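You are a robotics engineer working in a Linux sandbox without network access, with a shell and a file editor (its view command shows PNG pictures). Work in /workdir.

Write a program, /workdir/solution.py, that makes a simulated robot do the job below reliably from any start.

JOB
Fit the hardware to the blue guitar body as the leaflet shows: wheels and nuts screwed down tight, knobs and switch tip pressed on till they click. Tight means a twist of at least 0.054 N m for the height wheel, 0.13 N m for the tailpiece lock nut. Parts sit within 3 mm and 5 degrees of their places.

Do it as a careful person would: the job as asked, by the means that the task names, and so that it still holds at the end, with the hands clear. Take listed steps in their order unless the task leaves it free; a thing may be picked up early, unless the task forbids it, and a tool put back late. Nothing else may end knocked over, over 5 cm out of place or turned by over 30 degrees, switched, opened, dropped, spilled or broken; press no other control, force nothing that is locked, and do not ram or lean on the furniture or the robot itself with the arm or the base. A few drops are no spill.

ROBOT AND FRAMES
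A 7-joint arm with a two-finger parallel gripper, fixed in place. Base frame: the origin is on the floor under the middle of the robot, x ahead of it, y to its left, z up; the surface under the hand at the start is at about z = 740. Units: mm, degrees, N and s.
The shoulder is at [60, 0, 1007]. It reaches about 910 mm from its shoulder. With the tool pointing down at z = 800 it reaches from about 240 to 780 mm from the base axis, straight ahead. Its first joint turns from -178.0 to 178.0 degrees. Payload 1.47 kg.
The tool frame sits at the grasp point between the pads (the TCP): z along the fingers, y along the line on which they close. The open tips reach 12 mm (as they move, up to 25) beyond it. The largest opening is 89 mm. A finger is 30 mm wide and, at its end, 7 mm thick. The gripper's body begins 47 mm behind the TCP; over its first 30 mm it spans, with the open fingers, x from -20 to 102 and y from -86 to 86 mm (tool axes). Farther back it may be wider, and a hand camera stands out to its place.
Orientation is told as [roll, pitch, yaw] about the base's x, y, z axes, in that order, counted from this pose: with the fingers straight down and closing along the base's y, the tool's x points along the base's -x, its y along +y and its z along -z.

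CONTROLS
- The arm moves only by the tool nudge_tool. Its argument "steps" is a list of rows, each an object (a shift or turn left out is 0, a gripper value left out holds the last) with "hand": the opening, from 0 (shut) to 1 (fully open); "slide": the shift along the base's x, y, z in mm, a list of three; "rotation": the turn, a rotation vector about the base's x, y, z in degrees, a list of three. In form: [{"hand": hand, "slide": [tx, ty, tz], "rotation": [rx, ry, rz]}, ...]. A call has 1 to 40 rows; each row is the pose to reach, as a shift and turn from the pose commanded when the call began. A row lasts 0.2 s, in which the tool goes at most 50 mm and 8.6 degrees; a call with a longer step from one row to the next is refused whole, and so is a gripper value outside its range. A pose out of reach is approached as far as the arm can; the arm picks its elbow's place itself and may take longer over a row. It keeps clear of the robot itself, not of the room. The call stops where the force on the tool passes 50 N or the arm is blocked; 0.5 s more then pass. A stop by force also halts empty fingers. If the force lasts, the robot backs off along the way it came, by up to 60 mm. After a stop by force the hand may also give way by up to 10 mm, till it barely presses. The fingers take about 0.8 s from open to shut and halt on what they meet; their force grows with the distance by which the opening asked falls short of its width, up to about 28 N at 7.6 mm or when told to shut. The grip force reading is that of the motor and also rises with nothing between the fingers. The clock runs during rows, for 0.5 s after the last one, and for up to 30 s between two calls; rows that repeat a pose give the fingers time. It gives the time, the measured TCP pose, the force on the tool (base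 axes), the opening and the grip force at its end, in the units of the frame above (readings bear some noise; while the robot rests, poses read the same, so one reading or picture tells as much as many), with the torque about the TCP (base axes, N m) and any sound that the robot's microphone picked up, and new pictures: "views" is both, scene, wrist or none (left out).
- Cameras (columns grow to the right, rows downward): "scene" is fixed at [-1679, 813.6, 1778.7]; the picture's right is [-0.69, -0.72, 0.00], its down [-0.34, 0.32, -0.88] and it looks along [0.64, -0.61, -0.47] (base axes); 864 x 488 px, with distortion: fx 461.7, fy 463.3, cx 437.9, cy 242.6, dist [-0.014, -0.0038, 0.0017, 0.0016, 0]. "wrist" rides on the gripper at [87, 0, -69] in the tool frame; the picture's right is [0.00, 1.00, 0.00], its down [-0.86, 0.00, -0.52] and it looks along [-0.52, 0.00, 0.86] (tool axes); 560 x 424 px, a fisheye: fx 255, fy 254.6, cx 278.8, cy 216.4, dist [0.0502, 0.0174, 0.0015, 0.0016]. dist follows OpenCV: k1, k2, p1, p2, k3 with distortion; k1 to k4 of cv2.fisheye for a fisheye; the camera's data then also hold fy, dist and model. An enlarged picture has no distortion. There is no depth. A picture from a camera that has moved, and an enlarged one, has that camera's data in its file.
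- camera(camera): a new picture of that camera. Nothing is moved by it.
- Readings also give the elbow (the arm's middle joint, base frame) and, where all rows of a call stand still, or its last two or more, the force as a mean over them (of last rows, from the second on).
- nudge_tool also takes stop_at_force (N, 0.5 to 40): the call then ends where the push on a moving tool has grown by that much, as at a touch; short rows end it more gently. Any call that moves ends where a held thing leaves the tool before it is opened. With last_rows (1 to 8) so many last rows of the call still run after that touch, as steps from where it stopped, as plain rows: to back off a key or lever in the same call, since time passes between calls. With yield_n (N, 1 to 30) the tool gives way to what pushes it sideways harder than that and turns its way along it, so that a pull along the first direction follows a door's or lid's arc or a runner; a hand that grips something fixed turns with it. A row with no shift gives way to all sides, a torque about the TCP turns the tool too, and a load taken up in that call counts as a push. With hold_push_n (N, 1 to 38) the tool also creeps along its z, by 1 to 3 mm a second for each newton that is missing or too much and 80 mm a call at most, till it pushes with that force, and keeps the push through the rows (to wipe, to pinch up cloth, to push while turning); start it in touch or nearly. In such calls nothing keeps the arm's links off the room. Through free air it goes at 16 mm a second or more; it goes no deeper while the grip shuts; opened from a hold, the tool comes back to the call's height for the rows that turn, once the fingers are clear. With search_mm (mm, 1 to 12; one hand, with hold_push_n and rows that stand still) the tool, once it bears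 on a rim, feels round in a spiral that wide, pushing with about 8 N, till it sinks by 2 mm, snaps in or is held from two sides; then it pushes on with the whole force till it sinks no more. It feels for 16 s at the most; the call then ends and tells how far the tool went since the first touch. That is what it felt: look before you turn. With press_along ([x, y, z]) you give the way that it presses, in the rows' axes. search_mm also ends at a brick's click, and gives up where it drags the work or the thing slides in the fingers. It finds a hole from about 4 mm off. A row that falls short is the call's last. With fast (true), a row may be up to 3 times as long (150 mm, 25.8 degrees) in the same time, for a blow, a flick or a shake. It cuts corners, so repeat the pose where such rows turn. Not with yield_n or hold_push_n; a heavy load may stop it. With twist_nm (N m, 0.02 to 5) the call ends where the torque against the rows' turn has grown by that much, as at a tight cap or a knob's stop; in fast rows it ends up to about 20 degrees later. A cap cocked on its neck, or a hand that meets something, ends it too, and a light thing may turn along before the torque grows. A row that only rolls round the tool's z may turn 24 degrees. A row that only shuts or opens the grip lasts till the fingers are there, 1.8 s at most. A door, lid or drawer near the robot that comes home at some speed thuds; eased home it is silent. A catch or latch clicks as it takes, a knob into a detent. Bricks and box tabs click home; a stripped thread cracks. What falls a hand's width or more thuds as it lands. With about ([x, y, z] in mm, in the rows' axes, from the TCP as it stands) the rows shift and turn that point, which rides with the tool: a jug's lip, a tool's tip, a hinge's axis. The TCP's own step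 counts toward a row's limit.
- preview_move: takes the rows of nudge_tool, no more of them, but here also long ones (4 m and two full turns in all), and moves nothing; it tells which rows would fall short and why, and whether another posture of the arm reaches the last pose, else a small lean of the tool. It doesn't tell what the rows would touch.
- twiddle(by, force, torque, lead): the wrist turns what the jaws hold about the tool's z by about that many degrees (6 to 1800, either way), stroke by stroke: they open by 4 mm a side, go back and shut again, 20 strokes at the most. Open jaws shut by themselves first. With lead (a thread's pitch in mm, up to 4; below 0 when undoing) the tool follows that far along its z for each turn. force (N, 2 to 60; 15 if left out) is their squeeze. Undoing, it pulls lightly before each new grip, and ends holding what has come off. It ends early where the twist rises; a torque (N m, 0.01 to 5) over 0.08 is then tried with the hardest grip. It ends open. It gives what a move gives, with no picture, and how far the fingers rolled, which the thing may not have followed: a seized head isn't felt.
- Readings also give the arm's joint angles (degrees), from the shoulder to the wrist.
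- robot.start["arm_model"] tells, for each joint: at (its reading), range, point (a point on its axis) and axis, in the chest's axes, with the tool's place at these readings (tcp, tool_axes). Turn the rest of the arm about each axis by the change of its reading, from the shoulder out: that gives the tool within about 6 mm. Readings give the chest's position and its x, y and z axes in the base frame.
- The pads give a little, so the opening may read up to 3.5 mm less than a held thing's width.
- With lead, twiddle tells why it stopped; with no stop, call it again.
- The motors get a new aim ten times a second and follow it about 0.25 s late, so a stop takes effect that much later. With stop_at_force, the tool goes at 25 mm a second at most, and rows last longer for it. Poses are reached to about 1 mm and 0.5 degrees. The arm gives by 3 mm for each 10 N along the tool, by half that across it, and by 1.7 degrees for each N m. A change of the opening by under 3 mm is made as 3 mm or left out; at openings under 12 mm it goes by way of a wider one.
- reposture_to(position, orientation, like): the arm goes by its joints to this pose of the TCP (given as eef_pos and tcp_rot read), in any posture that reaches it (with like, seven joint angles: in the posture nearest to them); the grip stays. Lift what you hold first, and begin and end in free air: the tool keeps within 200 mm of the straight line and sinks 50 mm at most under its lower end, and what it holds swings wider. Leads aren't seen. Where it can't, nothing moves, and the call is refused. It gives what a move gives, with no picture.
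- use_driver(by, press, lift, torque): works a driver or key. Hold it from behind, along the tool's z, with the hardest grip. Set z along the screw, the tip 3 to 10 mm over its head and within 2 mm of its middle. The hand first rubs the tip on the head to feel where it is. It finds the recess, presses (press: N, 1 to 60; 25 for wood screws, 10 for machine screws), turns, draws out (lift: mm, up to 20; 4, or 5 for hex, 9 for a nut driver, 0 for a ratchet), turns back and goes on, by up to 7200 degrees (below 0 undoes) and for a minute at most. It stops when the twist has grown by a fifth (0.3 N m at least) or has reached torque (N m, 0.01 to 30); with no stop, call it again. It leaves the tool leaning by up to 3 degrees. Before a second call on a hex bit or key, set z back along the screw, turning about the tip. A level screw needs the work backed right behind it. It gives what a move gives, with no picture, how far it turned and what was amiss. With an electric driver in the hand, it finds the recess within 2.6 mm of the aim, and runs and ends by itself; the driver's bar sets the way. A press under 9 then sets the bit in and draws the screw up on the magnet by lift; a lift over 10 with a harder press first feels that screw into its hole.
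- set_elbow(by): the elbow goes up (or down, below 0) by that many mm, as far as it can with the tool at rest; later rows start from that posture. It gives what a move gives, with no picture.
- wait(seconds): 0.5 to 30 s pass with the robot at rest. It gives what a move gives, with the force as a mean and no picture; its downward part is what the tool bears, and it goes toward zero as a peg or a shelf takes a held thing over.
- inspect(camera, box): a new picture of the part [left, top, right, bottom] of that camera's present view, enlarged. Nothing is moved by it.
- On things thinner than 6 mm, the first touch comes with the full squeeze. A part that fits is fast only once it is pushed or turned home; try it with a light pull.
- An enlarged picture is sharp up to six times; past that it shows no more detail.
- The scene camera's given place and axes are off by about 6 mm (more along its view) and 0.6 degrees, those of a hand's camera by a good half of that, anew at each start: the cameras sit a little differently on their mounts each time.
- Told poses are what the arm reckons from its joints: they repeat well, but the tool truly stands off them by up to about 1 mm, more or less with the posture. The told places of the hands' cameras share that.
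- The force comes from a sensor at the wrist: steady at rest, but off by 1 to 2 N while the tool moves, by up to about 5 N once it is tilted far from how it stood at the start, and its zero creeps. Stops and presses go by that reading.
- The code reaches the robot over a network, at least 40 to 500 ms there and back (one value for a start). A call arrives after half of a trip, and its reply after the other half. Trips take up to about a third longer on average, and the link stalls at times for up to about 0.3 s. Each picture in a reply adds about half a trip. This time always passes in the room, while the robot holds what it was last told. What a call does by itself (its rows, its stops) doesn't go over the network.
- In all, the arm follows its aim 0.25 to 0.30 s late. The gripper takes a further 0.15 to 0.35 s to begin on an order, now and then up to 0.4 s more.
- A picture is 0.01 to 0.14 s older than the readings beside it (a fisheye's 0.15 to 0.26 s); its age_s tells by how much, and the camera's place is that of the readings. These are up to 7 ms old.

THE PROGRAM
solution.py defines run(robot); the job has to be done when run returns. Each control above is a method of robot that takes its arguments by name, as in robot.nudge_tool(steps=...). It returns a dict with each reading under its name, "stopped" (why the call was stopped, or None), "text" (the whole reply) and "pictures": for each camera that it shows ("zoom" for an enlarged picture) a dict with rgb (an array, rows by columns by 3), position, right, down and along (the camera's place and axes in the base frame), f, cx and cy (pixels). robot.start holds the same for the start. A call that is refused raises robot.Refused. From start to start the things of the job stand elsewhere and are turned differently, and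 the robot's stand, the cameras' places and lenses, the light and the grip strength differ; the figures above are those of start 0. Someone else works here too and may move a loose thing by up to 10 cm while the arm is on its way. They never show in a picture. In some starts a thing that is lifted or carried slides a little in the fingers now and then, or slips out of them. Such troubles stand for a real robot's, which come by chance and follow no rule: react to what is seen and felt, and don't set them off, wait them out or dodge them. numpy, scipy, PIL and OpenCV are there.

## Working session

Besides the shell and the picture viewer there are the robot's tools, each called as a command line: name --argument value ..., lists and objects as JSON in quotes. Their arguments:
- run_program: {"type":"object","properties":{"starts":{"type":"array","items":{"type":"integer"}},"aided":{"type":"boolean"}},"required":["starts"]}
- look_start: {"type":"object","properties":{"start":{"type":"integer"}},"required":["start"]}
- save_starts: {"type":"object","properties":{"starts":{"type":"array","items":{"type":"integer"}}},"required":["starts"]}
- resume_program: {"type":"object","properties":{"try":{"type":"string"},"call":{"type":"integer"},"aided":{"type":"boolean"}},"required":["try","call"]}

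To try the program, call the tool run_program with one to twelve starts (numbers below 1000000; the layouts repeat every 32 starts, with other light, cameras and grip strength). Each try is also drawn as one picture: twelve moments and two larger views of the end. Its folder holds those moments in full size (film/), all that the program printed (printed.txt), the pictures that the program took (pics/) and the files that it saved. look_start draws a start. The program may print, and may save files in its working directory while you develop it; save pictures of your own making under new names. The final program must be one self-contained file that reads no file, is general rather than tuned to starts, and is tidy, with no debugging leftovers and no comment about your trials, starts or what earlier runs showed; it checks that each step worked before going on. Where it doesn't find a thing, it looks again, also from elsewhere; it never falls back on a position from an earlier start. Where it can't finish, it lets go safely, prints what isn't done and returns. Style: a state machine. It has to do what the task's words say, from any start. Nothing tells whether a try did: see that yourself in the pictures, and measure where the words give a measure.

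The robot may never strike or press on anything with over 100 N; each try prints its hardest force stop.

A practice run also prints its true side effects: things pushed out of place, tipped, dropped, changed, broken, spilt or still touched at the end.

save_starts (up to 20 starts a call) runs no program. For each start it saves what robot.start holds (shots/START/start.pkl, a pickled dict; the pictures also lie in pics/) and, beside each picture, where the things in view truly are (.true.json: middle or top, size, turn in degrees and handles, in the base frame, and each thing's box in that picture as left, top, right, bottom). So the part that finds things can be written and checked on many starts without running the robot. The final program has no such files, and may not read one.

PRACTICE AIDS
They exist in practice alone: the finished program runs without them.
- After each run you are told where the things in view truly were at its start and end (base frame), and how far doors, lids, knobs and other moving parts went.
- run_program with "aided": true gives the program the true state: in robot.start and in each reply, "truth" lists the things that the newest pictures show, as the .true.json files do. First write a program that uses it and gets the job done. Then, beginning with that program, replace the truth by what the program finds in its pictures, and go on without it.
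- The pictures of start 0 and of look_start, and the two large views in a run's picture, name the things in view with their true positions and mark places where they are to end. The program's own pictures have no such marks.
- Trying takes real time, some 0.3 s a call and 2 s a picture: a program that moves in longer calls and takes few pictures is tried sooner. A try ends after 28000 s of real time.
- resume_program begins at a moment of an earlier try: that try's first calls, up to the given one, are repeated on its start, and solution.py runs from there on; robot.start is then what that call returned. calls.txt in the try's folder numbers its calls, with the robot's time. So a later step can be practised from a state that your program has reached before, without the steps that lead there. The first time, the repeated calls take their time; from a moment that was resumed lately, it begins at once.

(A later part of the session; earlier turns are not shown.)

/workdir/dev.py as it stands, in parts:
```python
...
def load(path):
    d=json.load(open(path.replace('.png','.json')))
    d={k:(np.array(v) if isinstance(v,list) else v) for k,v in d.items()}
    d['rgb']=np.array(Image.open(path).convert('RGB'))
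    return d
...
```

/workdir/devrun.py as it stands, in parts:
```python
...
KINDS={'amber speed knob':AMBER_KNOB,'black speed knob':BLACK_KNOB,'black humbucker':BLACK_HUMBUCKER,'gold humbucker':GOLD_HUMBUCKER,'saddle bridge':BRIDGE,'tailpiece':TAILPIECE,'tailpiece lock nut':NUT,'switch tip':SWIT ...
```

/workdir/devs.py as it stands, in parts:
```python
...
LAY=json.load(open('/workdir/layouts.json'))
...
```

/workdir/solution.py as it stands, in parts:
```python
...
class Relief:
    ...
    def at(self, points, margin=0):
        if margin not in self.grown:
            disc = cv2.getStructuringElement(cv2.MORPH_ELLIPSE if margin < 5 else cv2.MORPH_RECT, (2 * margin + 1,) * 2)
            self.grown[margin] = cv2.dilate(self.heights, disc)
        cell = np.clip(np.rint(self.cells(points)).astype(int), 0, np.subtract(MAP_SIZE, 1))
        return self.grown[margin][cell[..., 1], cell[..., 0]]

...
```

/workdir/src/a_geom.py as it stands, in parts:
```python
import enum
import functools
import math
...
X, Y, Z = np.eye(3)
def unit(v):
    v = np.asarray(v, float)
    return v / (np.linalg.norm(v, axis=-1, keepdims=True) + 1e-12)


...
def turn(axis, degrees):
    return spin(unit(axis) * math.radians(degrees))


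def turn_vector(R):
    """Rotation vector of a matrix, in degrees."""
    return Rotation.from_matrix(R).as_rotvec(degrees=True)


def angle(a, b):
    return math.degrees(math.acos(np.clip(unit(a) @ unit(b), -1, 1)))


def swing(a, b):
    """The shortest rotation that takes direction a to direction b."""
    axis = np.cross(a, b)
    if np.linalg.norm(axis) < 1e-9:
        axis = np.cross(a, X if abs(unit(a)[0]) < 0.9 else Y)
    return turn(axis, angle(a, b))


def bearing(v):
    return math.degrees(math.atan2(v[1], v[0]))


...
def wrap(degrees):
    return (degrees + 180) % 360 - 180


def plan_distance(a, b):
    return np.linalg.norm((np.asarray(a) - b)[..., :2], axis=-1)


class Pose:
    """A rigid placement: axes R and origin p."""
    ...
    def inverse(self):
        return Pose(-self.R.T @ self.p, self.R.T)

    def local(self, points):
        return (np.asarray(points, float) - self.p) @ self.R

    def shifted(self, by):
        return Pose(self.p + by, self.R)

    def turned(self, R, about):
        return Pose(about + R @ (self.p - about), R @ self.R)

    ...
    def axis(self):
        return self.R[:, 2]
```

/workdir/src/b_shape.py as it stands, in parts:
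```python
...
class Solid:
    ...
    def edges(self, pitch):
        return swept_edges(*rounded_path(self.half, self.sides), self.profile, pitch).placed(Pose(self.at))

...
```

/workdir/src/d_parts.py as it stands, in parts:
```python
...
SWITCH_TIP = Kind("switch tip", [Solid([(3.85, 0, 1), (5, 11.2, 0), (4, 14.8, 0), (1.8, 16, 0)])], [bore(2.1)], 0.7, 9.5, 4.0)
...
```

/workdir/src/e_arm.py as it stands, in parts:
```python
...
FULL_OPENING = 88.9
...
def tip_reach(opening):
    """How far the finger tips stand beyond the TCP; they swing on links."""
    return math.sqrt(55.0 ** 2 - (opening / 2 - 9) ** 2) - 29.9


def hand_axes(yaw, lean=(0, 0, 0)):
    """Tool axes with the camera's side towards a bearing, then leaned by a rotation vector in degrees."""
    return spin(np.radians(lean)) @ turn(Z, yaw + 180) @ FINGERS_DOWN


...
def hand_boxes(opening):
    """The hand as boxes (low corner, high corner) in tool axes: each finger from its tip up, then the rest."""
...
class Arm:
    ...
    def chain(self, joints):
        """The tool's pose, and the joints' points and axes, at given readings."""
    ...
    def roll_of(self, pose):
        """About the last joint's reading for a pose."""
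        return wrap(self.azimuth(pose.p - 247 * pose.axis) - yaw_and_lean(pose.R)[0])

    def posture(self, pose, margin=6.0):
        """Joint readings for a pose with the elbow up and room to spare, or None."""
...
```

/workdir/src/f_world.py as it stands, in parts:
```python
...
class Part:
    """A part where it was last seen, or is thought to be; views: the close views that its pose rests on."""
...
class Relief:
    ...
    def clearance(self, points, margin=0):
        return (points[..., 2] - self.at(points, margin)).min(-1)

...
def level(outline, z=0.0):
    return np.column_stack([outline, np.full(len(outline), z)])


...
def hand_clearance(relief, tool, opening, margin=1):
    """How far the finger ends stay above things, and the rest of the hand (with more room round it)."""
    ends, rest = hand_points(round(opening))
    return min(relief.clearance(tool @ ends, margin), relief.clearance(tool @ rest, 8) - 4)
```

```bash
cd /workdir; cat devs.py devrun.py t_plan.py mech.py p_collect.py mk.sh pr py
```

```text
# dev: load all sources
from dev import *
import glob as _g, time
for _f in sorted(_g.glob('/workdir/src/[a-y]_*.py')): exec(compile(open(_f).read(),_f,'exec'))
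exec(open('/workdir/devv.py').read().split('\n',2)[2])
exec(open('/workdir/devrun.py').read().split('def save')[1].split('\n',1)[1])
np.set_printoptions(precision=2,suppress=True,linewidth=200)
LAY=json.load(open('/workdir/layouts.json'))
class FakeRobot:
    def __init__(s,n): s.start=pickle.load(open(f'/workdir/shots/{n}/start.pkl','rb'))
def tool_of(s): return Pose(s['eef'],Rotation.from_euler('xyz',s['rpy'],degrees=True).as_matrix()@FINGERS_DOWN)
SEAT=Pose([86.6,0,-68.6],np.array([[0,1,0],[-.8563,0,-.5165],[-.5165,0,.8563]]).T)
def V(s,mount=None): return View(s,SEAT,mount or Pose(),s['width'])
import pickle
np.set_printoptions(precision=2,suppress=True,linewidth=200)
SHOTS=[]; TRUTH={}; TAG=['']
class Spy:
    """dev wrapper: records pictures and truth"""
    def __init__(s,robot): s.r=robot; s.start=robot.start; s.Refused=robot.Refused; s.n=0; s.last=robot.start; s.see(robot.start)
    def see(s,r):
        for t in r.get('truth') or []: TRUTH[(t['name'],tuple(t['centre']))]=t
        if 'eef_pos' in r: s.last=r
        for k,p in (r.get('pictures') or {}).items():
            if k!='scene': SHOTS.append(dict(p,rgb=cv2.imencode('.png',p['rgb'])[1],tag=TAG[0],cam=k,call=s.n,eef=s.last['eef_pos'],rpy=s.last['tcp_rot'],width=s.last['gripper_width']))
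        return r
    def __getattr__(s,name):
        def call(**kw):
            s.n+=1; return s.see(getattr(s.r,name)(**kw))
        return call
def save(**kw): pickle.dump(dict(shots=SHOTS,truth=list(TRUTH.values()),**kw),open('data.pkl','wb'))
KINDS={'amber speed knob':AMBER_KNOB,'black speed knob':BLACK_KNOB,'black humbucker':BLACK_HUMBUCKER,'gold humbucker':GOLD_HUMBUCKER,'saddle bridge':BRIDGE,'tailpiece':TAILPIECE,'tailpiece lock nut':NUT,'switch tip':SWITCH_TIP,'height wheel':WHEEL,'tailpiece spacer':SPACER,'pickup ring':PICKUP_RING,'switch ring':SWITCH_RING}
from devs import *
import sys
from multiprocessing import Pool
def world_of(n):
    L=LAY[str(n)]; w=World(Pose([*L['board'][:2],797],turn(Z,L['board'][2]))@Pose((-1,0,0)))
    lf=[t for t in L['things'] if 'leaflet' in t[0]]
    w.leaflet=Pose([*lf[0][1][:2],740],turn(Z,lf[0][2]))@Pose([0,-96.5,0]) if lf else w.board@Pose((90,230,-13))
    g=w.ground()
    for name,c,y,tl in L['things']:
        if name not in KINDS: continue
        k=KINDS[name]; c=np.array(c,float); loc=w.board.local(c); R=turn(Z,y)
        if tl>80: R=R@turn(Y,tl)
        elif tl>3:
            j=int(abs(abs(loc[1])-175)<abs(abs(loc[0])-450)); R=turn(np.cross(Z,w.board.R[:,j]*np.sign(loc[j])),tl)@R
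        p=Pose(c-R@k.middle,R)
        if k not in (WHEEL,SPACER,PICKUP_RING,SWITCH_RING) and (tl<3 or tl>80): p=p.shifted(Z*(g.at(c)-(p@k.hull)[:,2].min()))
        elif tl<3: p=Pose([*p.p[:2],761],R)
        w.parts.append(Part(k,p))
    return w
def fall(w,k,p):
    t=angle(p.axis,Z); tip=math.degrees(math.atan2(k.half[0],k.height/2)); goal=0 if t<tip else 90 if t<180-tip else 180
    q=p.turned(turn(np.cross(Z,p.axis)+1e-9*X,goal-t),p@k.middle); return q.shifted(Z*(753-(q@k.hull)[:,2].min()))
def one(n,w=None):
    cv2.setNumThreads(1)
    r=FakeRobot(n); arm=Arm(r); eyes=Eyes(r,arm); w=w or world_of(n); P=Planner(arm,eyes,w); out=[]
    for st in STEPS:
        c=[p for p in w.parts if p.kind is st.kind and not p.fitted]
        if not c: continue
        p=c[0]; line=''; t=time.time(); line0=f'{n} {st.kind.name} T{angle(p.pose.axis,Z):.0f} r{plan_distance(p.centre,arm.shoulder):.0f}'
        for i in range(4):
            g=P.direct_grasp(p,st,[])
            if g:
                if st.kind is SWITCH_TIP or line: line+=f' DIRECT lean{angle(g.tool.axis,-Z):.0f} off{np.round(g.held@(Z*p.kind.waist)-Z*tip_reach(g.width),1)[::2]}'
                break
            g=P.staging_grasp(p,[])
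            if not g: line+=' FAIL'; break
            s=P.staging_pose(p.kind,g,w.relief([p])); q=s@g.held
            line+=f' | pick{angle(g.tool.axis,-Z):.0f} cz{g.tool.R[2,1]:.1f} w{g.width:.0f}/{g.opening:.0f} off{np.round(g.held@(Z*p.kind.waist)-Z*tip_reach(g.width),1)[::2]} put{angle(s.axis,-Z):.0f} T{angle(q.axis,Z):.0f} drop{(q@p.kind.hull)[:,2].min()-753:.1f}'
            p.pose=fall(w,p.kind,q)
        else: line+=' LOOP'
        if line: out.append(line0+line+f' {time.time()-t:.0f}s')
        p.pose=w.body@Pose((*st.at,st.home)); p.fitted=True
    return out
if __name__=='__main__':
    with Pool(2) as Q:
        for r in Q.map(one,[int(a) for a in sys.argv[1:]] or range(16)): print('\n'.join(r))
def startup(robot):
    global arm,eyes,sc,w,R
    R=robot; arm=Arm(robot); eyes=Eyes(robot,arm); sc=Scout(robot,arm,eyes)
    n,L=min(LAYOUTS.items(),key=lambda kv:np.linalg.norm(np.subtract(kv[1]['eef'],arm.tool.p)))
    TAG[0]='start'; sc.find_body(); sc.true_camera(); w=sc.world
    for name,c,y,tilt in L['things']:
        if name in KINDS:
            k=KINDS[name]; w.parts.append(Part(k,Pose(np.array(c,float)-k.middle,turn(Z,y))))
def say(t):
    print(t,'| p',w.body.local(arm.tool.p),'F',arm.force,'T',arm.torque,'w',arm.opening,arm.squeeze,'|',(arm.stopped or '')[:60],'|',
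          ' / '.join(l for l in arm.text.split('\n') if not l.startswith(('joints allow','stopped','mean f','time','eef','tcp','contact_f','wrist_t','gripper_w','finger_f','joint an','elbow','chest','truth'))) [:400])
def locate(part):
    c=part.centre; k=part.kind; views=[]; base=yaw_and_lean(arm.tool.R)[0]; rel=w.relief()
    for a in (0,120,240):
        v=sc.look(c+heading(base+a)*60+Z*190,ball(c,k.radius+8),rel)
        if v: views.append(v)
    p=fit_pose(k.edges,part.pose,views,(2,2,1,1,.5,.5),(3,3,1,.1,.1,.1 if k.round else 3),by_hand)
    print('locate',k.name,p.p-part.pose.p,agreement(k.edges,p,views,by_hand)); part.pose=p
def pick(part,yaw,tip,extra=10):
    k=part.kind; width=2*k.half[0] if k.round or abs(math.sin(math.radians(yaw-bearing(part.pose.R[:,0]))))>.7 else 2*k.half[1]
    A=hand_axes(yaw); t=Pose(part.pose.p+Z*(tip+tip_reach(width))-A@eyes.grip_offset,A)
    travel(arm,w.relief(),t.shifted(Z*(k.height+12)),opening=width+extra); arm.move(t,stride=5); say('at grasp'); arm.grip(0); say('gripped')
    held=arm.tool.inverse()@part.pose; w.parts.remove(part); arm.move(t.shifted(Z*30),stride=10); return held
def hover(part,held,goal,up,yaw,pts=None):
    k=part.kind
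    if k.round: goal=Pose(goal.p,hand_axes(yaw)@held.R)
    t=goal.shifted(Z*up)@held.inverse()
    travel(arm,w.relief(),t.shifted(Z*5),load=held@k.hull); arm.move(t); TAG[0]='hover '+k.name
    v=eyes.shoot(np.vstack([ball(goal.p+Z*up,k.radius+8),ball(goal.p,k.radius)]))
    p=fit_pose(k.edges,v.tool@held,[v],(1.5,1,1,.5,.5),(1,1,.15,.3,.3,.01 if k.round else 1),by_hand)
    new=v.tool.inverse()@p; print('in hand',held.p,new.p,turn_vector(new.R@held.R.T),agreement(k.edges,p,[v],by_hand))
    b=fit_pose(CAVITY_EDGES+FITTING_EDGES,w.body,[v],(1,1,.5,.5),(1,1,.01,.001,.001,.001),by_hand); print('body seen',b.p-w.body.p)
    OVER.append((len(SHOTS)-1,k.name,p.p,p.R))
    new=Pose([(held.p[0]*2+new.p[0])/3,new.p[1],held.p[2]],held.R if k.round else new.R)
    arm.move(goal.shifted(Z*up)@new.inverse()); print('off',(arm.tool@new).p-goal.p); return new
OVER=[]
def foot(held): return w.body.local((arm.tool@held).p)
def release(part,held,extra=8):
    part.pose=arm.tool@held; w.parts.append(part); arm.grip(arm.opening+extra); say('released'); arm.move(arm.tool.shifted(Z*45),stride=10)
    TAG[0]='after '+part.kind.name; v=eyes.shoot(ball(part.centre,part.kind.radius+15))
    p=fit_pose(part.kind.edges,part.pose,[v],(2,2,1,1,.5,.5),(.3,.3,3,.1,.1,.1),by_hand); print('after',w.body.local(p.p))
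def get(kind): return [p for p in w.parts if p.kind is kind and p.pose.p[2]<770][0]
def place(at,z=0): return w.body@Pose((*at,z))
def done(): save(over=OVER,mount=(eyes.mount.p,eyes.mount.R),body=(w.body.p,w.body.R))

def inhand(k,h):
    v=eyes.shoot(ball((arm.tool@h)@k.middle,k.radius+6)); p=fit_pose(k.edges,v.tool@h,[v],(2,1.5,1,1,.5,.5),(1,1,1,5,5,5),by_hand); n=v.tool.inverse()@p
    print('    inhand',n.p-h.p,turn_vector(swing(h.axis,n.axis)))
def trials(k,h,at,top,depth):
    g=Pose(place(at,top+1.5).p,(arm.aim@h).R)@h.inverse(); inhand(k,h)
    for mode in ('feel8','search'):
        for off in ((.9,0),(0,.9),(-1.4,-.6)):
            t=g.shifted(g.R@[*off,0]); arm.move(t.shifted(Z*3),t); t0=R.last['time']
            if mode=='feel8': arm.feel(-Z*depth,8,.5)
            else: arm.send([arm.aim]*3,hold_push_n=6,search_mm=3)
            print(k.name,mode,off,'foot',foot(h)-[*at,0],'F',arm.force,round(R.last['time']-t0),[l[:230] for l in arm.text.split('\n')[12:] if not l.startswith(('joints','mean','chest','truth'))] if mode=='search' else '')
            arm.move(Pose([*arm.aim.p[:2],g.p[2]+2],arm.aim.R),stride=4)
        inhand(k,h)
    arm.move(g)

def extra(): return [l[:200] for l in arm.text.split('\n')[1:] if not l.startswith(('joints','mean','chest','truth','eef','tcp','contact_f','wrist_t','gripper_w','finger_f','joint an','elbow'))]
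def press(base,steps,dz=1):
    for i in range(steps):
        arm.send([base.shifted(-Z*dz*(i+1))]*3); arm.aim=base.shifted(-Z*dz*(i+1))
        print('  press',i,np.round(w.body.local(arm.tool.p)[2],1),arm.force,extra())
        if arm.force[2]>33: break
    arm.move(base)
def twist(n):
    arm.grip(0); base=arm.aim; t0=arm.torque[2]; out=[]
    for i in range(n):
        g=base@Pose(R=turn(Z,2*(i+1))); arm.send([g]*3); arm.aim=g; out.append(arm.torque[2]-t0)
        if extra(): print(extra())
        if abs(out[-1])>.3: break
    print('  twist',np.array(out))
def run(robot):
    robot=Spy(robot); arm=Arm(robot); eyes=Eyes(robot,arm); sc=Scout(robot,arm,eyes)
    n,L=min(LAYOUTS.items(),key=lambda kv:sum(min(np.linalg.norm(np.subtract(t['centre'],q[1])) for q in kv[1]['things']) for t in robot.start['truth']))
    TAG[0]='body'; sc.find_body(); w=sc.world
    lf=[t for t in L['things'] if 'leaflet' in t[0]]
    TAG[0]='cal'; sc.true_camera(); w=sc.world; board=w.board
    rel=w.relief(); log=[]
    def look(eye,pts,tag):
        TAG[0]=tag
        try: v=sc.look(eye,pts,rel)
        except Trouble as e: print(tag,e,arm.joints); return
        if v is None: print('no stance',tag)
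        else: log.append((tag,arm.joints,arm.posture(arm.tool)))
    for (u,v),ur,vr in (((170,-140),(40,300),(-235,-30)),((370,-110),(260,510),(-235,10)),((370,100),(260,510),(-20,230)),((170,140),(40,300),(-30,240)),
                   ((-360,100),(-540,-190),(-30,240)),((-330,-110),(-540,-110),(-235,30))):
        look(board@[u,v,290],patch(board,ur,vr),'survey')
    things=[t for t in L['things'] if t[0] in KINDS]
    seen=set()
    for i,(name,c,y,tilt) in sorted(enumerate(things),key=lambda t:arm.azimuth(np.array(t[1][1])),reverse=True):
        k=KINDS[name]; c=np.array(c,float)
        if k in(WHEEL,SPACER,PICKUP_RING,SWITCH_RING):
            if k in seen or int(n)%5: continue
            seen.add(k)
        pts=ball(c,k.radius+12); ring=c+np.array([heading(a)*k.half[0] for a in range(0,360,45)])-[0,0,4]
        base=yaw_and_lean(arm.tool.R)[0]
        for j,a in enumerate((0,120,240)):
            for off,up in ((75,185),(50,195),(25,200),(0,215)):
                eye=c+heading(base+a)*off+[0,0,up]
                if rel.hides(ring,eye).mean()<.4 and eyes.stance(rel,eye,pts) is not None: break
            look(eye,pts,f'part{i}')
    print(n,bearing(w.body.R[:,0]),'swivel max',np.abs([l[1][2] for l in log]).max(), 'j7 diff',np.abs([l[1][6]-l[2][6] for l in log if l[2] is not None]).max())
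    save(things=things,layout=n,log=log,mount=(eyes.mount.p,eyes.mount.R),body=(w.body.p,w.body.R),leaflet=(w.leaflet.p,w.leaflet.R))
#!/bin/bash
# usage: mk.sh [dev program]  -> solution.py
cd /workdir
if [ -n "$1" ]; then cat src/[a-y]_*.py devrun.py "$1" > solution.py; else cat src/*.py > solution.py; fi
python3 -c "import ast;ast.parse(open('solution.py').read())"
#!/bin/bash
# print a run's log compactly: pr 018 [grep -v pattern]
f=$(ls -d /workdir/runs/$1* | tail -1)/printed.txt
grep -v "${2:-@@@}" $f | sed 's/np.float64//g; s/\([0-9]\.[0-9][0-9]\)[0-9]*/\1/g; s/stopped in row \([0-9]*\): the force on the tool changed by as/row\1/; s/  */ /g' | cut -c1-${W:-200}
#!/bin/bash
# run a dev script with /workdir on the path
PYTHONPATH=$PYTHONPATH:/workdir exec python3 "$@"
```

View /workdir/start0/pics/000_scene.png

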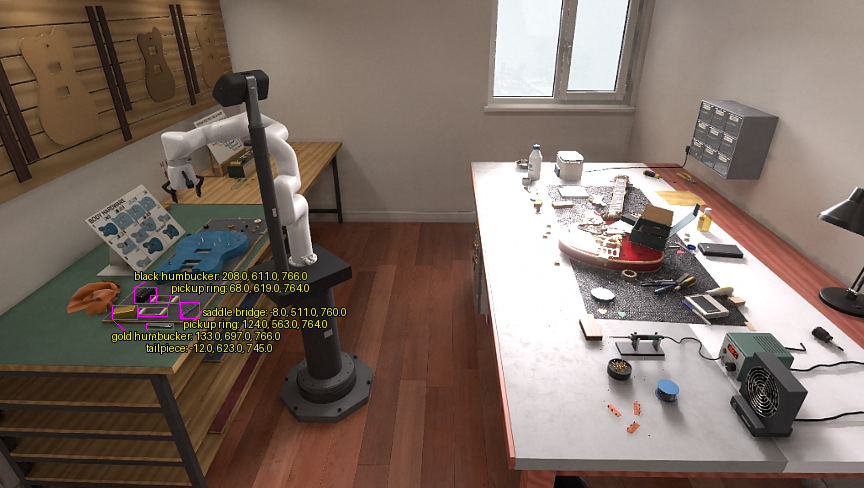

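View /workdir/start0/pics/000_wrist.png

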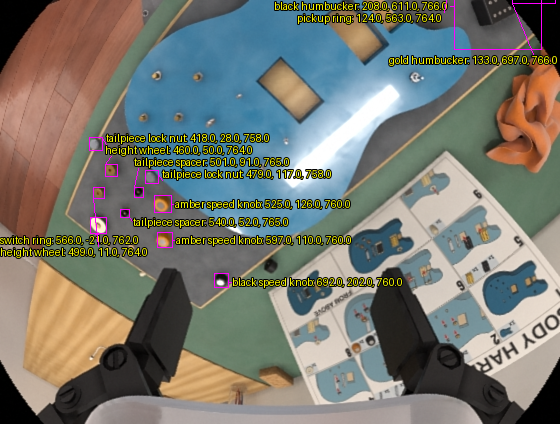

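```bash
cd /workdir; export OMP_NUM_THREADS=1 OPENBLAS_NUM_THREADS=1; cat dev.py devv.py; cat > t_x.py <<'E'
from devs import *
for n in range(16):
    L=LAY[str(n)]; b=Pose([*L['board'][:2],753],turn(Z,L['board'][2]))
    s=''
    for name,c,y,tl in L['things']:
        if name in KINDS:
            l=b.local(c)
            if abs(l[0])>440 or abs(l[1])>170 or 'tip' in name: s+=f' | {name} {l[0]:.0f},{l[1]:.0f},{l[2]+13:.0f} y{wrap(y-L["board"][2]):.0f} T{tl:.0f}'
    print(n,s)
E
./py t_x.py; python3 -c "
import json,glob
d=json.load(open(glob.glob('/workdir/shots/0/pics/*wrist*.true.json')[0])); print(json.dumps(d)[:1500])"
```

```text
import numpy as np, json, glob, cv2, os
from PIL import Image
def load(path):
    d=json.load(open(path.replace('.png','.json')))
    d={k:(np.array(v) if isinstance(v,list) else v) for k,v in d.items()}
    d['rgb']=np.array(Image.open(path).convert('RGB'))
    return d
def montage(imgs,cols,out,scale=1.0,labels=None):
    imgs=[np.ascontiguousarray(i) for i in imgs]
    h=max(i.shape[0] for i in imgs); w=max(i.shape[1] for i in imgs)
    rows=(len(imgs)+cols-1)//cols
    M=np.zeros((rows*h,cols*w,3),np.uint8)
    for k,i in enumerate(imgs):
        if i.ndim==2: i=np.dstack([i]*3)
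        M[k//cols*h:k//cols*h+i.shape[0],k%cols*w:k%cols*w+i.shape[1]]=i
    if scale!=1: M=cv2.resize(M,None,fx=scale,fy=scale,interpolation=cv2.INTER_AREA)
    if labels:
        for k,l in enumerate(labels):
            cv2.putText(M,str(l),(int(k%cols*w*scale)+3,int(k//cols*h*scale)+14),0,0.45,(255,255,0),1,cv2.LINE_AA)
    Image.fromarray(M).save(out)
import pickle
def data(run):
    f=sorted(glob.glob(f'/workdir/runs/{run}/data.pkl' if 'start' in run else f'/workdir/runs/{run}*/data.pkl'))[-1]
    d=pickle.load(open(f,'rb'))
    for s in d['shots']: s['rgb']=cv2.imdecode(s['rgb'],1)
    return d
from dev import *
exec(open('/workdir/src/a_geom.py').read()); exec(open('/workdir/src/b_shape.py').read()); exec(open('/workdir/src/c_vision.py').read())
def draw(view, items, crop=None, up=1):
    im=view.rgb.copy()
    if up!=1: im=cv2.resize(im,None,fx=up,fy=up,interpolation=cv2.INTER_CUBIC)
    for e,p in items:
        uv=(projected_edges(e,p,view)[1]+.5)*up-.5
        for u in uv:
            if np.abs(u).max()<5000: cv2.circle(im,(int(round(u[0]*16)),int(round(u[1]*16))),16,(255,0,0),-1,cv2.LINE_AA,4)
    return im
def ortho(view,pose,u0,u1,v0,v1,res):
    U,V=np.meshgrid(np.arange(u0,u1,res),np.arange(v1,v0,-res))
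    uv=view.project(pose@np.dstack([U,V,0*U])).astype('f4')
    return cv2.remap(view.rgb,uv,None,cv2.INTER_CUBIC)
0  | tailpiece -464,-53,5 y-4 T0 | tailpiece lock nut 261,-170,18 y-95 T0 | black speed knob 242,193,12 y-178 T90 | switch tip 461,27,5 y69 T89
1  | saddle bridge -463,-164,7 y174 T0 | tailpiece lock nut 246,-185,9 y-34 T42 | black speed knob 217,193,7 y-167 T0 | tailpiece lock nut 260,184,5 y48 T0 | switch tip 413,-188,5 y72 T89
2  | gold humbucker -465,-82,23 y96 T16 | amber speed knob 215,194,7 y157 T0 | amber speed knob 99,194,7 y-146 T0 | switch tip 409,-148,18 y173 T89
3  | saddle bridge -443,-174,20 y-59 T0 | tailpiece lock nut 231,-181,8 y-180 T90 | amber speed knob 291,173,20 y67 T0 | amber speed knob 152,-186,13 y-63 T43 | switch tip 458,-107,5 y141 T88
4  | saddle bridge -447,-130,20 y71 T0 | tailpiece lock nut 221,193,5 y-134 T0 | amber speed knob 293,-188,13 y30 T39 | amber speed knob 131,193,7 y-162 T0 | switch tip 433,-169,18 y70 T89
5  | saddle bridge -152,-192,7 y-96 T0 | tailpiece lock nut 280,-187,5 y-117 T0 | amber speed knob 184,-185,14 y-175 T46 | black speed knob 273,184,14 y-102 T43
6  | saddle bridge -472,70,14 y37 T15 | tailpiece lock nut 223,-204,5 y-49 T180 | tailpiece lock nut 109,-205,5 y-21 T180 | black speed knob 223,191,7 y-16 T0 | switch tip 466,46,5 y-64 T89
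7  | tailpiece -472,-143,13 y-138 T13 | amber speed knob 243,-190,7 y164 T0 | switch tip 473,25,5 y-60 T89
8  | gold humbucker -465,133,23 y-42 T16 | saddle bridge -280,-191,7 y92 T0 | tailpiece lock nut 330,-186,5 y-73 T0 | switch tip 400,19,18 y-120 T89
9  | saddle bridge -490,44,6 y-148 T90 | tailpiece lock nut 331,-170,18 y-171 T0 | amber speed knob 293,205,7 y-77 T180 | tailpiece lock nut 118,193,5 y44 T0
10  | gold humbucker -468,99,22 y153 T17 | saddle bridge -458,-171,17 y151 T27 | amber speed knob 205,-186,13 y-130 T47 | amber speed knob 298,171,20 y-134 T0 | black speed knob 162,188,12 y14 T89 | switch tip 445,36,18 y52 T89
11  | saddle bridge -462,-102,7 y179 T0 | tailpiece -466,139,5 y-171 T0 | amber speed knob 153,188,7 y-64 T0 | black speed knob 267,192,7 y28 T0 | switch tip 459,-114,5 y78 T89
12  | black speed knob 108,188,7 y24 T0 | switch tip 366,-61,18 y-5 T89
13  | gold humbucker -473,169,20 y-173 T24 | tailpiece -255,-196,5 y89 T0 | tailpiece lock nut 341,-188,5 y-98 T0 | switch tip 464,-123,5 y-155 T88
14  | gold humbucker -470,159,21 y13 T34 | saddle bridge -460,-149,17 y42 T20 | tailpiece lock nut 100,-187,8 y-3 T90 | amber speed knob 227,191,7 y-164 T0
15  | gold humbucker -484,159,19 y-172 T90 | tailpiece -313,-194,9 y84 T90 | amber speed knob 178,186,13 y-66 T47 | switch tip 378,-36,18 y-66 T89
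{"time_s": 0.0, "things": [{"name": "gold humbucker", "centre": [133.0, 697.0, 766.0], "size": [38.0, 70.0, 27.0], "yaw": -25.0, "tilt": 0, "foot_top_z": [753.0, 780.0], "box": [512, -51, 555, 3]}, {"name": "pickup ring", "centre": [68.0, 619.0, 764.0], "size": [46.0, 91.0, 7.0], "yaw": -45.0, "tilt": 0, "foot_top_z": [761.0, 768.0]}, {"name": "black humbucker", "centre": [208.0, 611.0, 766.0], "size": [38.0, 70.0, 27.0], "yaw": -146.0, "tilt": 0, "foot_top_z": [753.0, 780.0], "box": [454, -41, 541, 49]}, {"name": "pickup ring", "centre": [124.0, 563.0, 764.0], "size": [46.0, 91.0, 7.0], "yaw": -45.0, "tilt": 0, "foot_top_z": [761.0, 768.0], "box": [448, -76, 517, -12]}, {"name": "saddle bridge", "centre": [-8.0, 511.0, 760.0], "size": [13.0, 86.0, 14.0], "yaw": -154.0, "tilt": 0, "foot_top_z": [753.0, 766.0]}, {"name": "tailpiece", "centre": [-12.0, 623.0, 745.0], "size": [18.0, 100.0, 11.0], "yaw": -49.0, "tilt": 0, "foot_top_z": [740.0, 751.0]}, {"name": "tailpiece spacer", "centre": [501.0, 91.0, 765.0], "size": [13.0, 13.0, 8.0], "yaw": -45.0, "tilt": 0, "foot_top_z": [761.0, 769.0], "box": [134, 187, 143, 197]}, {"name": "tailpiece spacer", "centre": [540.0, 52.0, 765.0], "size": [13.0, 13.0, 8.0], "yaw": -45.0, "tilt": 0, "foot_top_z": [761.0, 769.0], "box": [120, 209, 129, 217]}, {"name": "switch ring", "centre": [566.0, -21.0, 762.0], "size": [34.0, 34.0, 2.0], "yaw": -45.0, "tilt": 0, "foot_top_z": [761.0, 763.0], "box": [90, 217, 106, 233]}, {"name": "height wheel"
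```

```bash
cd /workdir; cat > src/k_plan.py <<'E'
# ---------------------------------------------------------------- choosing grasps and places

STANDOFF = 32.0
TWIST = 50.0
SHOVE = 30.0

# Where a part's waist may lie on the pads, from the middle of the finger tips.
OFFSETS = np.array([(x, 0, -depth) for x in (-12, -9, -5, 0, 5, 9, 12) for depth in (4, 5, 6.5, 8, 11, 14)], float)
CORNERS = np.array([(x * side, 0, -depth) for side in (1, -1) for x, depth in ((13.0, 4.0), (13.4, 3.6), (13.8, 3.2))])


class Grasp(NamedTuple):
    """The tool's pose, the opening on the way in, the part's width, and its pose in the shut jaws."""
    tool: Pose
    opening: float
    width: float
    held: Pose


def way_in(axes):
    """The steepest way down between the jaws."""
    return unit(axes[:, 1] * axes[2, 1] - Z)


def pinches(part):
    """Ways to close the jaws on a part: their line, the part's line that comes to lie on it, the width, and a cost."""
    kind, pose = part.kind, part.pose
    if kind.round:
        across = unit(np.cross(Z, pose.axis) + 1e-6 * X)
        lines = [(turn(pose.axis, a) @ across, 2 * kind.half[0], 0) for a in range(0, 360, 15)]
        lines += [(pose.axis * way, kind.height, 25) for way in (1, -1)]
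    else:
        lines = [(line * way, width, 0.1 * width) for line, width in zip(pose.R.T, [*2 * kind.half, kind.height]) for way in (1, -1)]
    ways = [(line, line, width, cost + 45 * abs(line[2])) for line, width, cost in lines if width < 72 and abs(line[2]) < 0.6]
    for _, line, width, cost in list(ways):
        if width < 20 and (not kind.round or abs(line[2]) < 0.1 and abs(pose.axis[2]) < 0.3):
            skewed = [turn(Z, skew) @ unit(line * [1, 1, 0]) for skew in (0, 20, -20, 40, -40)]
            ways += [(jaws, line, width, 0.3 * cost + 12 + 1.2 * angle(jaws, line)) for jaws in skewed if angle(jaws, line) > 3]
    return ways


def ways_down(kind, axes, width):
    """For a part with the given axes in the tool: the directions in the tool that could point down to set it down.

    Each comes with its cost, which is least if the part then falls the way it is wanted, and with how far
    the hand reaches below the part if that is held at the middle of the finger tips.
    """
    boxes = hand_boxes(width + 6) - Z * tip_reach(width)
    foot = -axes[:, 2]
    leans = np.unique(np.minimum(np.arange(0, 61, 6), angle(Z, foot)))
    downs = np.array([turn(np.cross(Z, foot) + 1e-6 * Y, lean) @ Z for lean in leans])
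    if kind is SWITCH_TIP:
        downs, leans = Z[None], np.zeros(1)
    lowest = np.maximum(downs[:, None] * boxes[:, 0], downs[:, None] * boxes[:, 1]).sum(2)
    lowest[:, 10:] += 10
    overhang = lowest.max(1) + 0.8 - ((kind.hull - Z * kind.waist) @ axes.T @ downs.T).max(0)
    x, y, z = (downs @ axes).T
    tilt = np.degrees(np.arctan2(np.hypot(x, y) if kind.round else np.abs(x), -z))
    tipping = math.degrees(math.atan2(kind.half[0], kind.middle[2])) - (0 if kind.round else 4)
    on_side = 100 + 0.8 * np.abs(tilt - 85) + 100 * (tilt > 168 - tipping)
    cost = on_side if kind is SWITCH_TIP else np.where(tilt < tipping - (12 if kind.round else 3), tilt ** 2 / 60, on_side)
    cost += 0.2 * leans + (0 if kind.round else 300 * (np.abs(y) > 0.5))
    return downs, cost, overhang


def grip_cost(offset):
    """Holding a part near an edge of the pads is less sure."""
    return 40 / (-offset[2] - 2.5) + 60 / (16 - abs(offset[0]))


def drop_cost(drop):
    return 2.5 * np.maximum(drop, 0) + 0.3 * np.maximum(drop, 0) ** 2


def cheapest_first(choices):
    """The choices without their leading cost, in its order."""
    return [choice[1:] for choice in sorted(choices, key=lambda choice: choice[0])]


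class Planner:
    """Chooses how to take a part, and how to hold it at its place or to set it down. shunned: tool axes that failed."""

    def __init__(self, arm, eyes, world, part, step, shunned):
        self.arm, self.eyes, self.world, self.part, self.step, self.shunned = arm, eyes, world, part, step, shunned
        self.relief = world.relief([part])
        self.reachable = {}

    def arm_fits(self, tool):
        """Whether the joints allow a pose and the way up from it, with the forearm and the wrist clear."""
        if abs(self.arm.roll_of(tool)) > 155 or plan_distance(tool.p, self.arm.shoulder) < 200:
            return False
        key = (*np.rint(tool.p / 12), *tool.R.round(2).ravel())
        if key not in self.reachable:
            joints = self.arm.posture(tool, 15)
            self.reachable[key] = joints is not None and self.arm.posture(tool.shifted(Z * 70), 8) is not None
            if self.reachable[key]:
                points = self.arm.chain(joints)[1]
                self.reachable[key] = self.relief.clearance(np.vstack([np.linspace(points[3], points[5], 6), points[6:]]), 60) > 62
        return self.reachable[key]

    def room_for(self, tool, opening, least=0.5):
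        """Whether the hand is clear at a pose and on its way there, and the arm allows it."""
        backs = np.linspace(0, STANDOFF, 5 if abs(tool.R[2, 1]) > 0.05 else 1)
        way = (tool.shifted(-way_in(tool.R) * back) for back in backs)
        return all(hand_clearance(self.relief, pose, opening) > least for pose in way) and self.arm_fits(tool)

    def grasp(self, part, axes, line, width, offset):
        """The grasp with the part's waist at an offset from the middle of the finger tips, if there is room for it."""
        waist, least = part.pose @ (Z * part.kind.waist), 0.0 if part.kind is SWITCH_TIP else 0.5
        tool = Pose(waist - axes @ (offset + self.eyes.grip_offset + Z * tip_reach(width)), axes)
        if hand_clearance(self.relief, tool, width) < least:
            return None
        x, y, _ = (tool.local(part.pose @ part.kind.edges.point) - self.eyes.grip_offset).T
        needed = 2 * np.abs(y[np.abs(x) < 24]).max(initial=width / 2)
        for spare in (9, 5):
            if needed + spare < FULL_OPENING and self.room_for(tool, needed + spare, least):
                return Grasp(tool, needed + spare, width, tool.inverse() @ part.pose.turned(swing(line, axes[:, 1]), waist))
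        return None

    def approaches(self, part, pitches):
        """Tool axes for each way of taking a part, with the part's line and width and a cost."""
        for jaws, line, width, cost in pinches(part):
            for pitch in pitches:
                fingers = turn(jaws, pitch) @ unit(jaws * jaws[2] - Z)
                axes = np.column_stack([np.cross(jaws, fingers), jaws, fingers])
                probe = Pose(part.centre - 20 * fingers, axes)
                if np.linalg.norm(probe.p - 247 * fingers - self.arm.shoulder) < 735:
                    failed = sum(np.linalg.norm(turn_vector(axes @ R.T)) < 25 for R in self.shunned)
                    yield axes, line, width, cost + 0.3 * abs(pitch) + 0.06 * abs(self.arm.roll_of(probe)) + 40 * failed

    def direct_grasp(self, part):
        """A grasp with which a part can go straight to its place, or None. The switch tip is taken lying, at a slant."""
        kind, choices = part.kind, []
        for axes, line, width, cost in self.approaches(part, (0, 55, -55, 60, -60, 50, -50)):
            lean = angle(axes[:, 2], -part.pose.axis)
            if angle(line, axes[:, 1]) > 0.5:
                continue
            if lean < 0.5 and part.pose.axis[2] > 0.999:
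                choices += [(cost + 30 * up, axes, line, width, Z * (kind.tips + up - kind.waist)) for up in (0, 0.7, 1.5, 2.9)]
            elif lean < 42 and kind is SWITCH_TIP and abs(line[2]) < 0.1:
                choices += [(cost + abs(lean - 35) + grip_cost(offset), axes, line, width, offset) for offset in CORNERS]
        for choice in cheapest_first(choices):
            grasp = self.grasp(part, *choice)
            if grasp and self.hold_at(grasp):
                return grasp
        return None

    def hold_at(self, grasp):
        """The part's pose in the body's frame when caught at its place, turned so that the hand has room; or None."""
        step, choices = self.step, []
        for yaw in range(0, 360, 15 if step.kind.round else 180):
            place = Pose((*step.at, step.caught), turn(Z, yaw))
            tool = self.world.body @ place @ grasp.held.inverse()
            choices.append((abs(self.arm.roll_of(tool)) + 0.3 * np.linalg.norm(turn_vector(tool.R @ grasp.tool.R.T)), place, tool))
        for place, tool in cheapest_first(choices):
            sweep = (0, -TWIST / 2, TWIST / 2) if step.kind.round else (0,)
            if all(self.room_for(tool.turned(turn(Z, a), self.world.body @ place.p), grasp.width + 1, -0.5) for a in sweep):
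                return place
        return None

    def staging_grasp(self):
        """A grasp with which the part can be set down nearer to upright and within easy reach, or None."""
        part, choices, stageable = self.part, [], {}
        for axes, line, width, cost in self.approaches(part, range(-60, 61, 10)):
            downs, down_cost, overhang = ways_down(part.kind, axes.T @ swing(line, axes[:, 1]) @ part.pose.R, width)
            total = (down_cost[:, None] + drop_cost(overhang[:, None] - downs @ OFFSETS.T)).min(0)
            choices += [(cost + more + grip_cost(offset), axes, line, width, offset) for more, offset in zip(total, OFFSETS)]
        for choice in cheapest_first(choices):
            grasp = stageable.get(choice[0].tobytes(), True) and self.grasp(part, *choice)
            if grasp and self.staging_pose(grasp):
                return grasp
            if grasp:
                stageable[choice[0].tobytes()] = False
        return None

    def staging_pose(self, grasp):
        """The tool's pose in which to let the held part go over a free place of the board, or None."""
        kind = self.part.kind
        waist = grasp.held @ (Z * kind.waist)
        downs, cost, overhang = ways_down(kind, grasp.held.R, grasp.width)
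        drop = overhang - downs @ (waist - Z * tip_reach(grasp.width))
        for i in np.argsort(cost + drop_cost(drop))[:2]:
            height = self.world.board.p[2] + max(drop[i], 0) + ((grasp.held @ kind.hull - waist) @ downs[i]).max()
            for spot in self.free_spots:
                tools = [Pose(np.array([*spot[:2], height]) - R @ waist, R)
                         for R in (turn(Z, yaw) @ swing(downs[i], -Z) for yaw in range(0, 360, 20))]
                for tool in sorted(tools, key=lambda tool: abs(self.arm.roll_of(tool))):
                    if self.room_for(tool, grasp.width + 6) and (kind is not SWITCH_TIP or self.takes_tip(tool @ grasp.held)):
                        return tool
        return None

    def takes_tip(self, pose):
        """Whether the switch tip could be taken to its place if it lay about so."""
        lying = Pose([*pose.p[:2], self.world.board.p[2] + 4.8], swing(pose.axis, pose.axis * [1, 1, 0]) @ pose.R)
        return all(self.direct_grasp(Part(SWITCH_TIP, lying.turned(turn(Z, a), lying.p))) for a in (-12, 12))

    @functools.cached_property
    def free_spots(self):
        """A few roomy places on the board within easy reach, the best first."""
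        board, relief = self.world.board, self.relief
        u, v = np.arange(-450, 451, 5.0), np.arange(-175, 176, 5.0)
        points = board @ level(np.dstack(np.meshgrid(u, v)).reshape(-1, 2))
        free = (np.abs(relief.at(points, 3) - board.p[2]) < 0.5).reshape(len(v), len(u))
        free[[0, -1]] = free[:, [0, -1]] = False
        cells = np.rint((board.local(self.world.clutter)[:, :2] - [u[0], v[0]]) / 5).astype(int)
        free[np.clip(cells[:, 1], 0, len(v) - 1), np.clip(cells[:, 0], 0, len(u) - 1)] = False
        room = 5 * cv2.distanceTransform(free.astype(np.uint8), cv2.DIST_L2, 5).ravel() - self.part.kind.radius
        reach = plan_distance(points, self.arm.shoulder)
        by_body = relief.at(points, 60) > self.world.body.p[2] - 1
        cost = 0.03 * plan_distance(points, self.part.centre) - np.minimum(room, 45) + 15 * by_body
        cost += 0.2 * np.maximum(np.abs(reach - 480) - 100, 0)
        cost[(room < 3) | (reach < 290) | (reach > 680)] = np.inf
        spots = []
        while len(spots) < 8 and np.isfinite(cost.min()):
            spots.append(points[cost.argmin()])
            cost[plan_distance(points, spots[-1]) < 60] = np.inf
        return spots

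    def shove(self):
        """For a part that lies too near something: the open hand's pose with a pad behind one end, and the way to push."""
        part, everything, choices = self.part, self.world.relief(), []
        long_way = unit((part.pose.axis if part.kind.round else part.pose.R[:, 1]) * [1, 1, 0] + 1e-6 * X)
        hull = part.pose @ part.kind.hull
        for along, side in ((long_way * end, side) for end in (1, -1) for side in (1, -1)):
            crowded = (self.relief.at(hull + turn(Z, 90 * side) @ along * 14, 2) - hull[:, 2].min()).clip(0).mean()
            for slant, aside, lean, roll in itertools.product((70, 45, 30, 20), (0, 6, 11), (0, 15, 30), (90, -90)):
                way = turn(Z, slant * side) @ along
                touch = hull[hull @ way < (hull @ way).min() + 0.1].mean(0)
                axes = turn(way, lean * np.sign(np.cross(Z, way) @ (touch - self.arm.shoulder))) @ hand_axes(bearing(way) + roll)
                pad = np.array([*touch[:2], hull[:, 2].min() + 2.5 + 16 * abs(axes[2, 0])]) - 3 * way + turn(Z, 90 * side) @ way * aside
                tool = Pose(pad + way * FULL_OPENING / 2 - axes[:, 2] * tip_reach(FULL_OPENING), axes)
                choices.append((100 * crowded - slant + aside + 2 * lean + 0.05 * abs(self.arm.roll_of(tool)), tool, way * SHOVE))
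        for tool, push in cheapest_first(choices)[:len(choices) // 2]:
            free = all(self.room_for(tool.shifted(push * share), FULL_OPENING) for share in (0, 0.5, 1))
            if free and hand_clearance(everything, tool, FULL_OPENING) > 0.5:
                return tool, push
        return None
E
sed -i 's/^import functools$/import functools\nimport itertools/' src/a_geom.py
python3 - <<'E'
s=open('/workdir/t_plan.py').read()
s=s.replace("P=Planner(arm,eyes,w); out=[]","out=[]")
s=s.replace("g=P.direct_grasp(p,st,[])","P=Planner(arm,eyes,w,p,st,[]); g=P.direct_grasp(p)")
s=s.replace("""g=P.staging_grasp(p,[])
            if not g: line+=' FAIL'; break
            s=P.staging_pose(p.kind,g,w.relief([p]))""","""g=P.staging_grasp()
            if not g:
                sh=P.shove(); line+=' FAIL' if not sh else f' SHOVE{w.board.R.T@sh[1]} lean{angle(sh[0].axis,-Z):.0f}'; break
            s=P.staging_pose(g)""")
open('/workdir/t_plan.py','w').write(s)
E
export OMP_NUM_THREADS=1 OPENBLAS_NUM_THREADS=1; time ./py t_plan.py 0 6 9 15
```

```text
0 tailpiece T0 r627 SHOVE[-19.68  22.64   0.  ] lean0 1s
0 black knob T90 r672 | pick10 cz-0.0 w14/20 off[-0.  -6.5] put48 T42 drop4.6 DIRECT lean0 off[ 0.  -3.5] 1s
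0 switch tip T89 r639 | pick0 cz0.0 w16/29 off[-9. -4.] put0 T90 drop-0.0 DIRECT lean55 off[-13.  -4.] 1s
6 bridge T15 r651 | pick12 cz0.2 w13/18 off[-5. -8.] put0 T9 drop-0.0 DIRECT lean0 off[-0.  -3.7] 0s
6 lock nut T180 r380 | pick60 cz0.0 w17/26 off[-12.  -4.] put12 T108 drop1.3 | pick10 cz0.0 w17/26 off[ 5. -4.] put36 T44 drop3.5 DIRECT lean0 off[ 0.  -2.6] 2s
6 lock nut T180 r300 | pick50 cz0.0 w17/26 off[-12.  -4.] put24 T106 drop6.7 | pick10 cz0.0 w17/26 off[ 5. -4.] put36 T44 drop3.5 DIRECT lean0 off[ 0.  -2.6] 2s
6 black knob T0 r700 | pick0 cz0.0 w25/34 off[ 9. -5.] put0 T0 drop-0.0 DIRECT lean0 off[ 0.  -3.5] 0s
6 switch tip T89 r728 | pick10 cz0.0 w16/28 off[-12.  -4.] put0 T90 drop-0.0 DIRECT lean55 off[-13.  -4.] 1s
9 bridge T90 r743 | pick40 cz0.0 w13/44 off[-12.  -4.] put54 T36 drop0.0 DIRECT lean0 off[ 0.  -3.7] 1s
9 lock nut T0 r620 | pick0 cz0.0 w17/26 off[ 9. -4.] put0 T0 drop-0.0 DIRECT lean0 off[-0.  -2.6] 1s
9 gold humbucker T0 r761 | pick30 cz-0.0 w38/47 off[-5. -8.] put0 T30 drop-0.0 DIRECT lean0 off[-0.  2.] 0s
9 amber knob T180 r664 | pick60 cz0.0 w25/34 off[-12.  -5.] put18 T102 drop1.1 | pick10 cz0.0 w25/34 off[ 9.  -6.5] put36 T44 drop0.0 DIRECT lean0 off[ 0.  -3.5] 1s
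15 tailpiece T90 r455 | pick20 cz0.0 w11/20 off[ 9. -5.] put48 T42 drop0.0 DIRECT lean0 off[ 0. -4.] 0s
15 gold humbucker T90 r840 | pick50 cz-0.0 w26/36 off[ 0. -8.] put54 T36 drop0.0 DIRECT lean0 off[-0.  2.] 0s
15 amber knob T47 r756 | pick20 cz0.0 w25/34 off[-12.  -8.] put60 T7 drop0.2 DIRECT lean0 off[-0.  -3.5] 0s
15 black knob T0 r768 | pick20 cz0.0 w25/34 off[-12.  -4.] put12 T8 drop0.0 DIRECT lean0 off[-0.  -3.5] 1s
15 switch tip T89 r646 DIRECT lean55 off[-13.  -4.] 0s
real	0m8.195s
user	0m14.626s
sys	0m0.154s
```

```bash
cd /workdir; export OMP_NUM_THREADS=1 OPENBLAS_NUM_THREADS=1; time ./py t_plan.py > /tmp/plan.txt; grep -c . /tmp/plan.txt; grep -E "FAIL|LOOP|SHOVE" /tmp/plan.txt | cut -c1-200; grep -E " ([3-9]|[0-9][0-9]+)s$" /tmp/plan.txt | cut -c1-150; grep -n "twiddle" p_m0.py p_m1.py; grep -h -i "twist\|twiddle\|rolled" runs/018*/printed.txt | head -8 | cut -c1-330
```

```text
75
0 tailpiece T0 r627 SHOVE[-19.68  22.64   0.  ] lean0 1s
1 lock nut T0 r764 FAIL 1s
2 tailpiece T0 r792 SHOVE[-26.96 -13.15   0.  ] lean15 0s
2 lock nut T0 r775 SHOVE[-27.19  12.68   0.  ] lean15 1s
4 lock nut T0 r747 FAIL 1s
4 amber knob T0 r716 FAIL 1s
5 bridge T0 r340 SHOVE[-23.31 -18.88   0.  ] lean0 1s
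8 bridge T0 r397 SHOVE[ 21.94 -20.46   0.  ] lean0 1s
11 tailpiece T0 r653 SHOVE[-26.24 -14.54   0.  ] lean0 1s
11 bridge T0 r482 SHOVE[-10.75 -28.01   0.  ] lean0 1s
13 bridge T0 r755 FAIL 0s
13 gold humbucker T24 r832 FAIL 0s
p_m1.py:13:    arm.twiddle(by=1800,lead=0.7,force=15,torque=0.075); say('twiddle'); twist(14); release(p,h)
twiddle | p [54.48 39.55 41.07] F [ 0.4 -1.   0.1] T [-0.1   0.05  0.01] w 3.2 25.6 | the grip shut on nothing | fingers rolled: 170.0 / strokes: 2
twiddle | p [ 54.65 -36.96  24.83] F [0.2 0.7 0.3] T [-0.1   0.02 -0.01] w 26.8 0.0 | the twist at the wrist rose to the torque asked for | fingers rolled: 1031.0 / strokes: 8
twiddle | p [99.18 40.82 48.37] F [0.  0.5 0.1] T [-0.07 -0.02 -0.01] w 25.3 0.1 |  | fingers rolled: 1080.0 / strokes: 7
twiddle | p [98.88 41.02 45.57] F [ 0.5  1.  -0.2] T [-0.15  0.09 -0.02] w 25.3 0.2 |  | fingers rolled: 900.0 / strokes: 6
twiddle | p [99.08 40.52 44.48] F [ 0.4  1.  -0.1] T [-0.14  0.06  0.  ] w 25.3 0.1 | the twist at the wrist rose to the torque asked for | fingers rolled: 183.0 / strokes: 4
twiddle | p [ 98.83 -41.68  45.94] F [ 0.4  1.3 -0.3] T [-0.18  0.06 -0.03] w 24.9 0.1 |  | fingers rolled: 1080.0 / strokes: 7
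twiddle | p [ 98.73 -41.08  43.74] F [ 0.5  1.5 -0.5] T [-0.21  0.07 -0.02] w 25.3 0.0 |  | fingers rolled: 720.0 / strokes: 7
twiddle | p [ 98.83 -41.38  43.94] F [ 0.6  1.1 -0.3] T [-0.15  0.09 -0.01] w 25.3 0.1 | the twist at the wrist rose to the torque asked for | fingers rolled: 325.0 / strokes: 4
real	0m29.416s
user	0m57.343s
sys	0m0.390s
```

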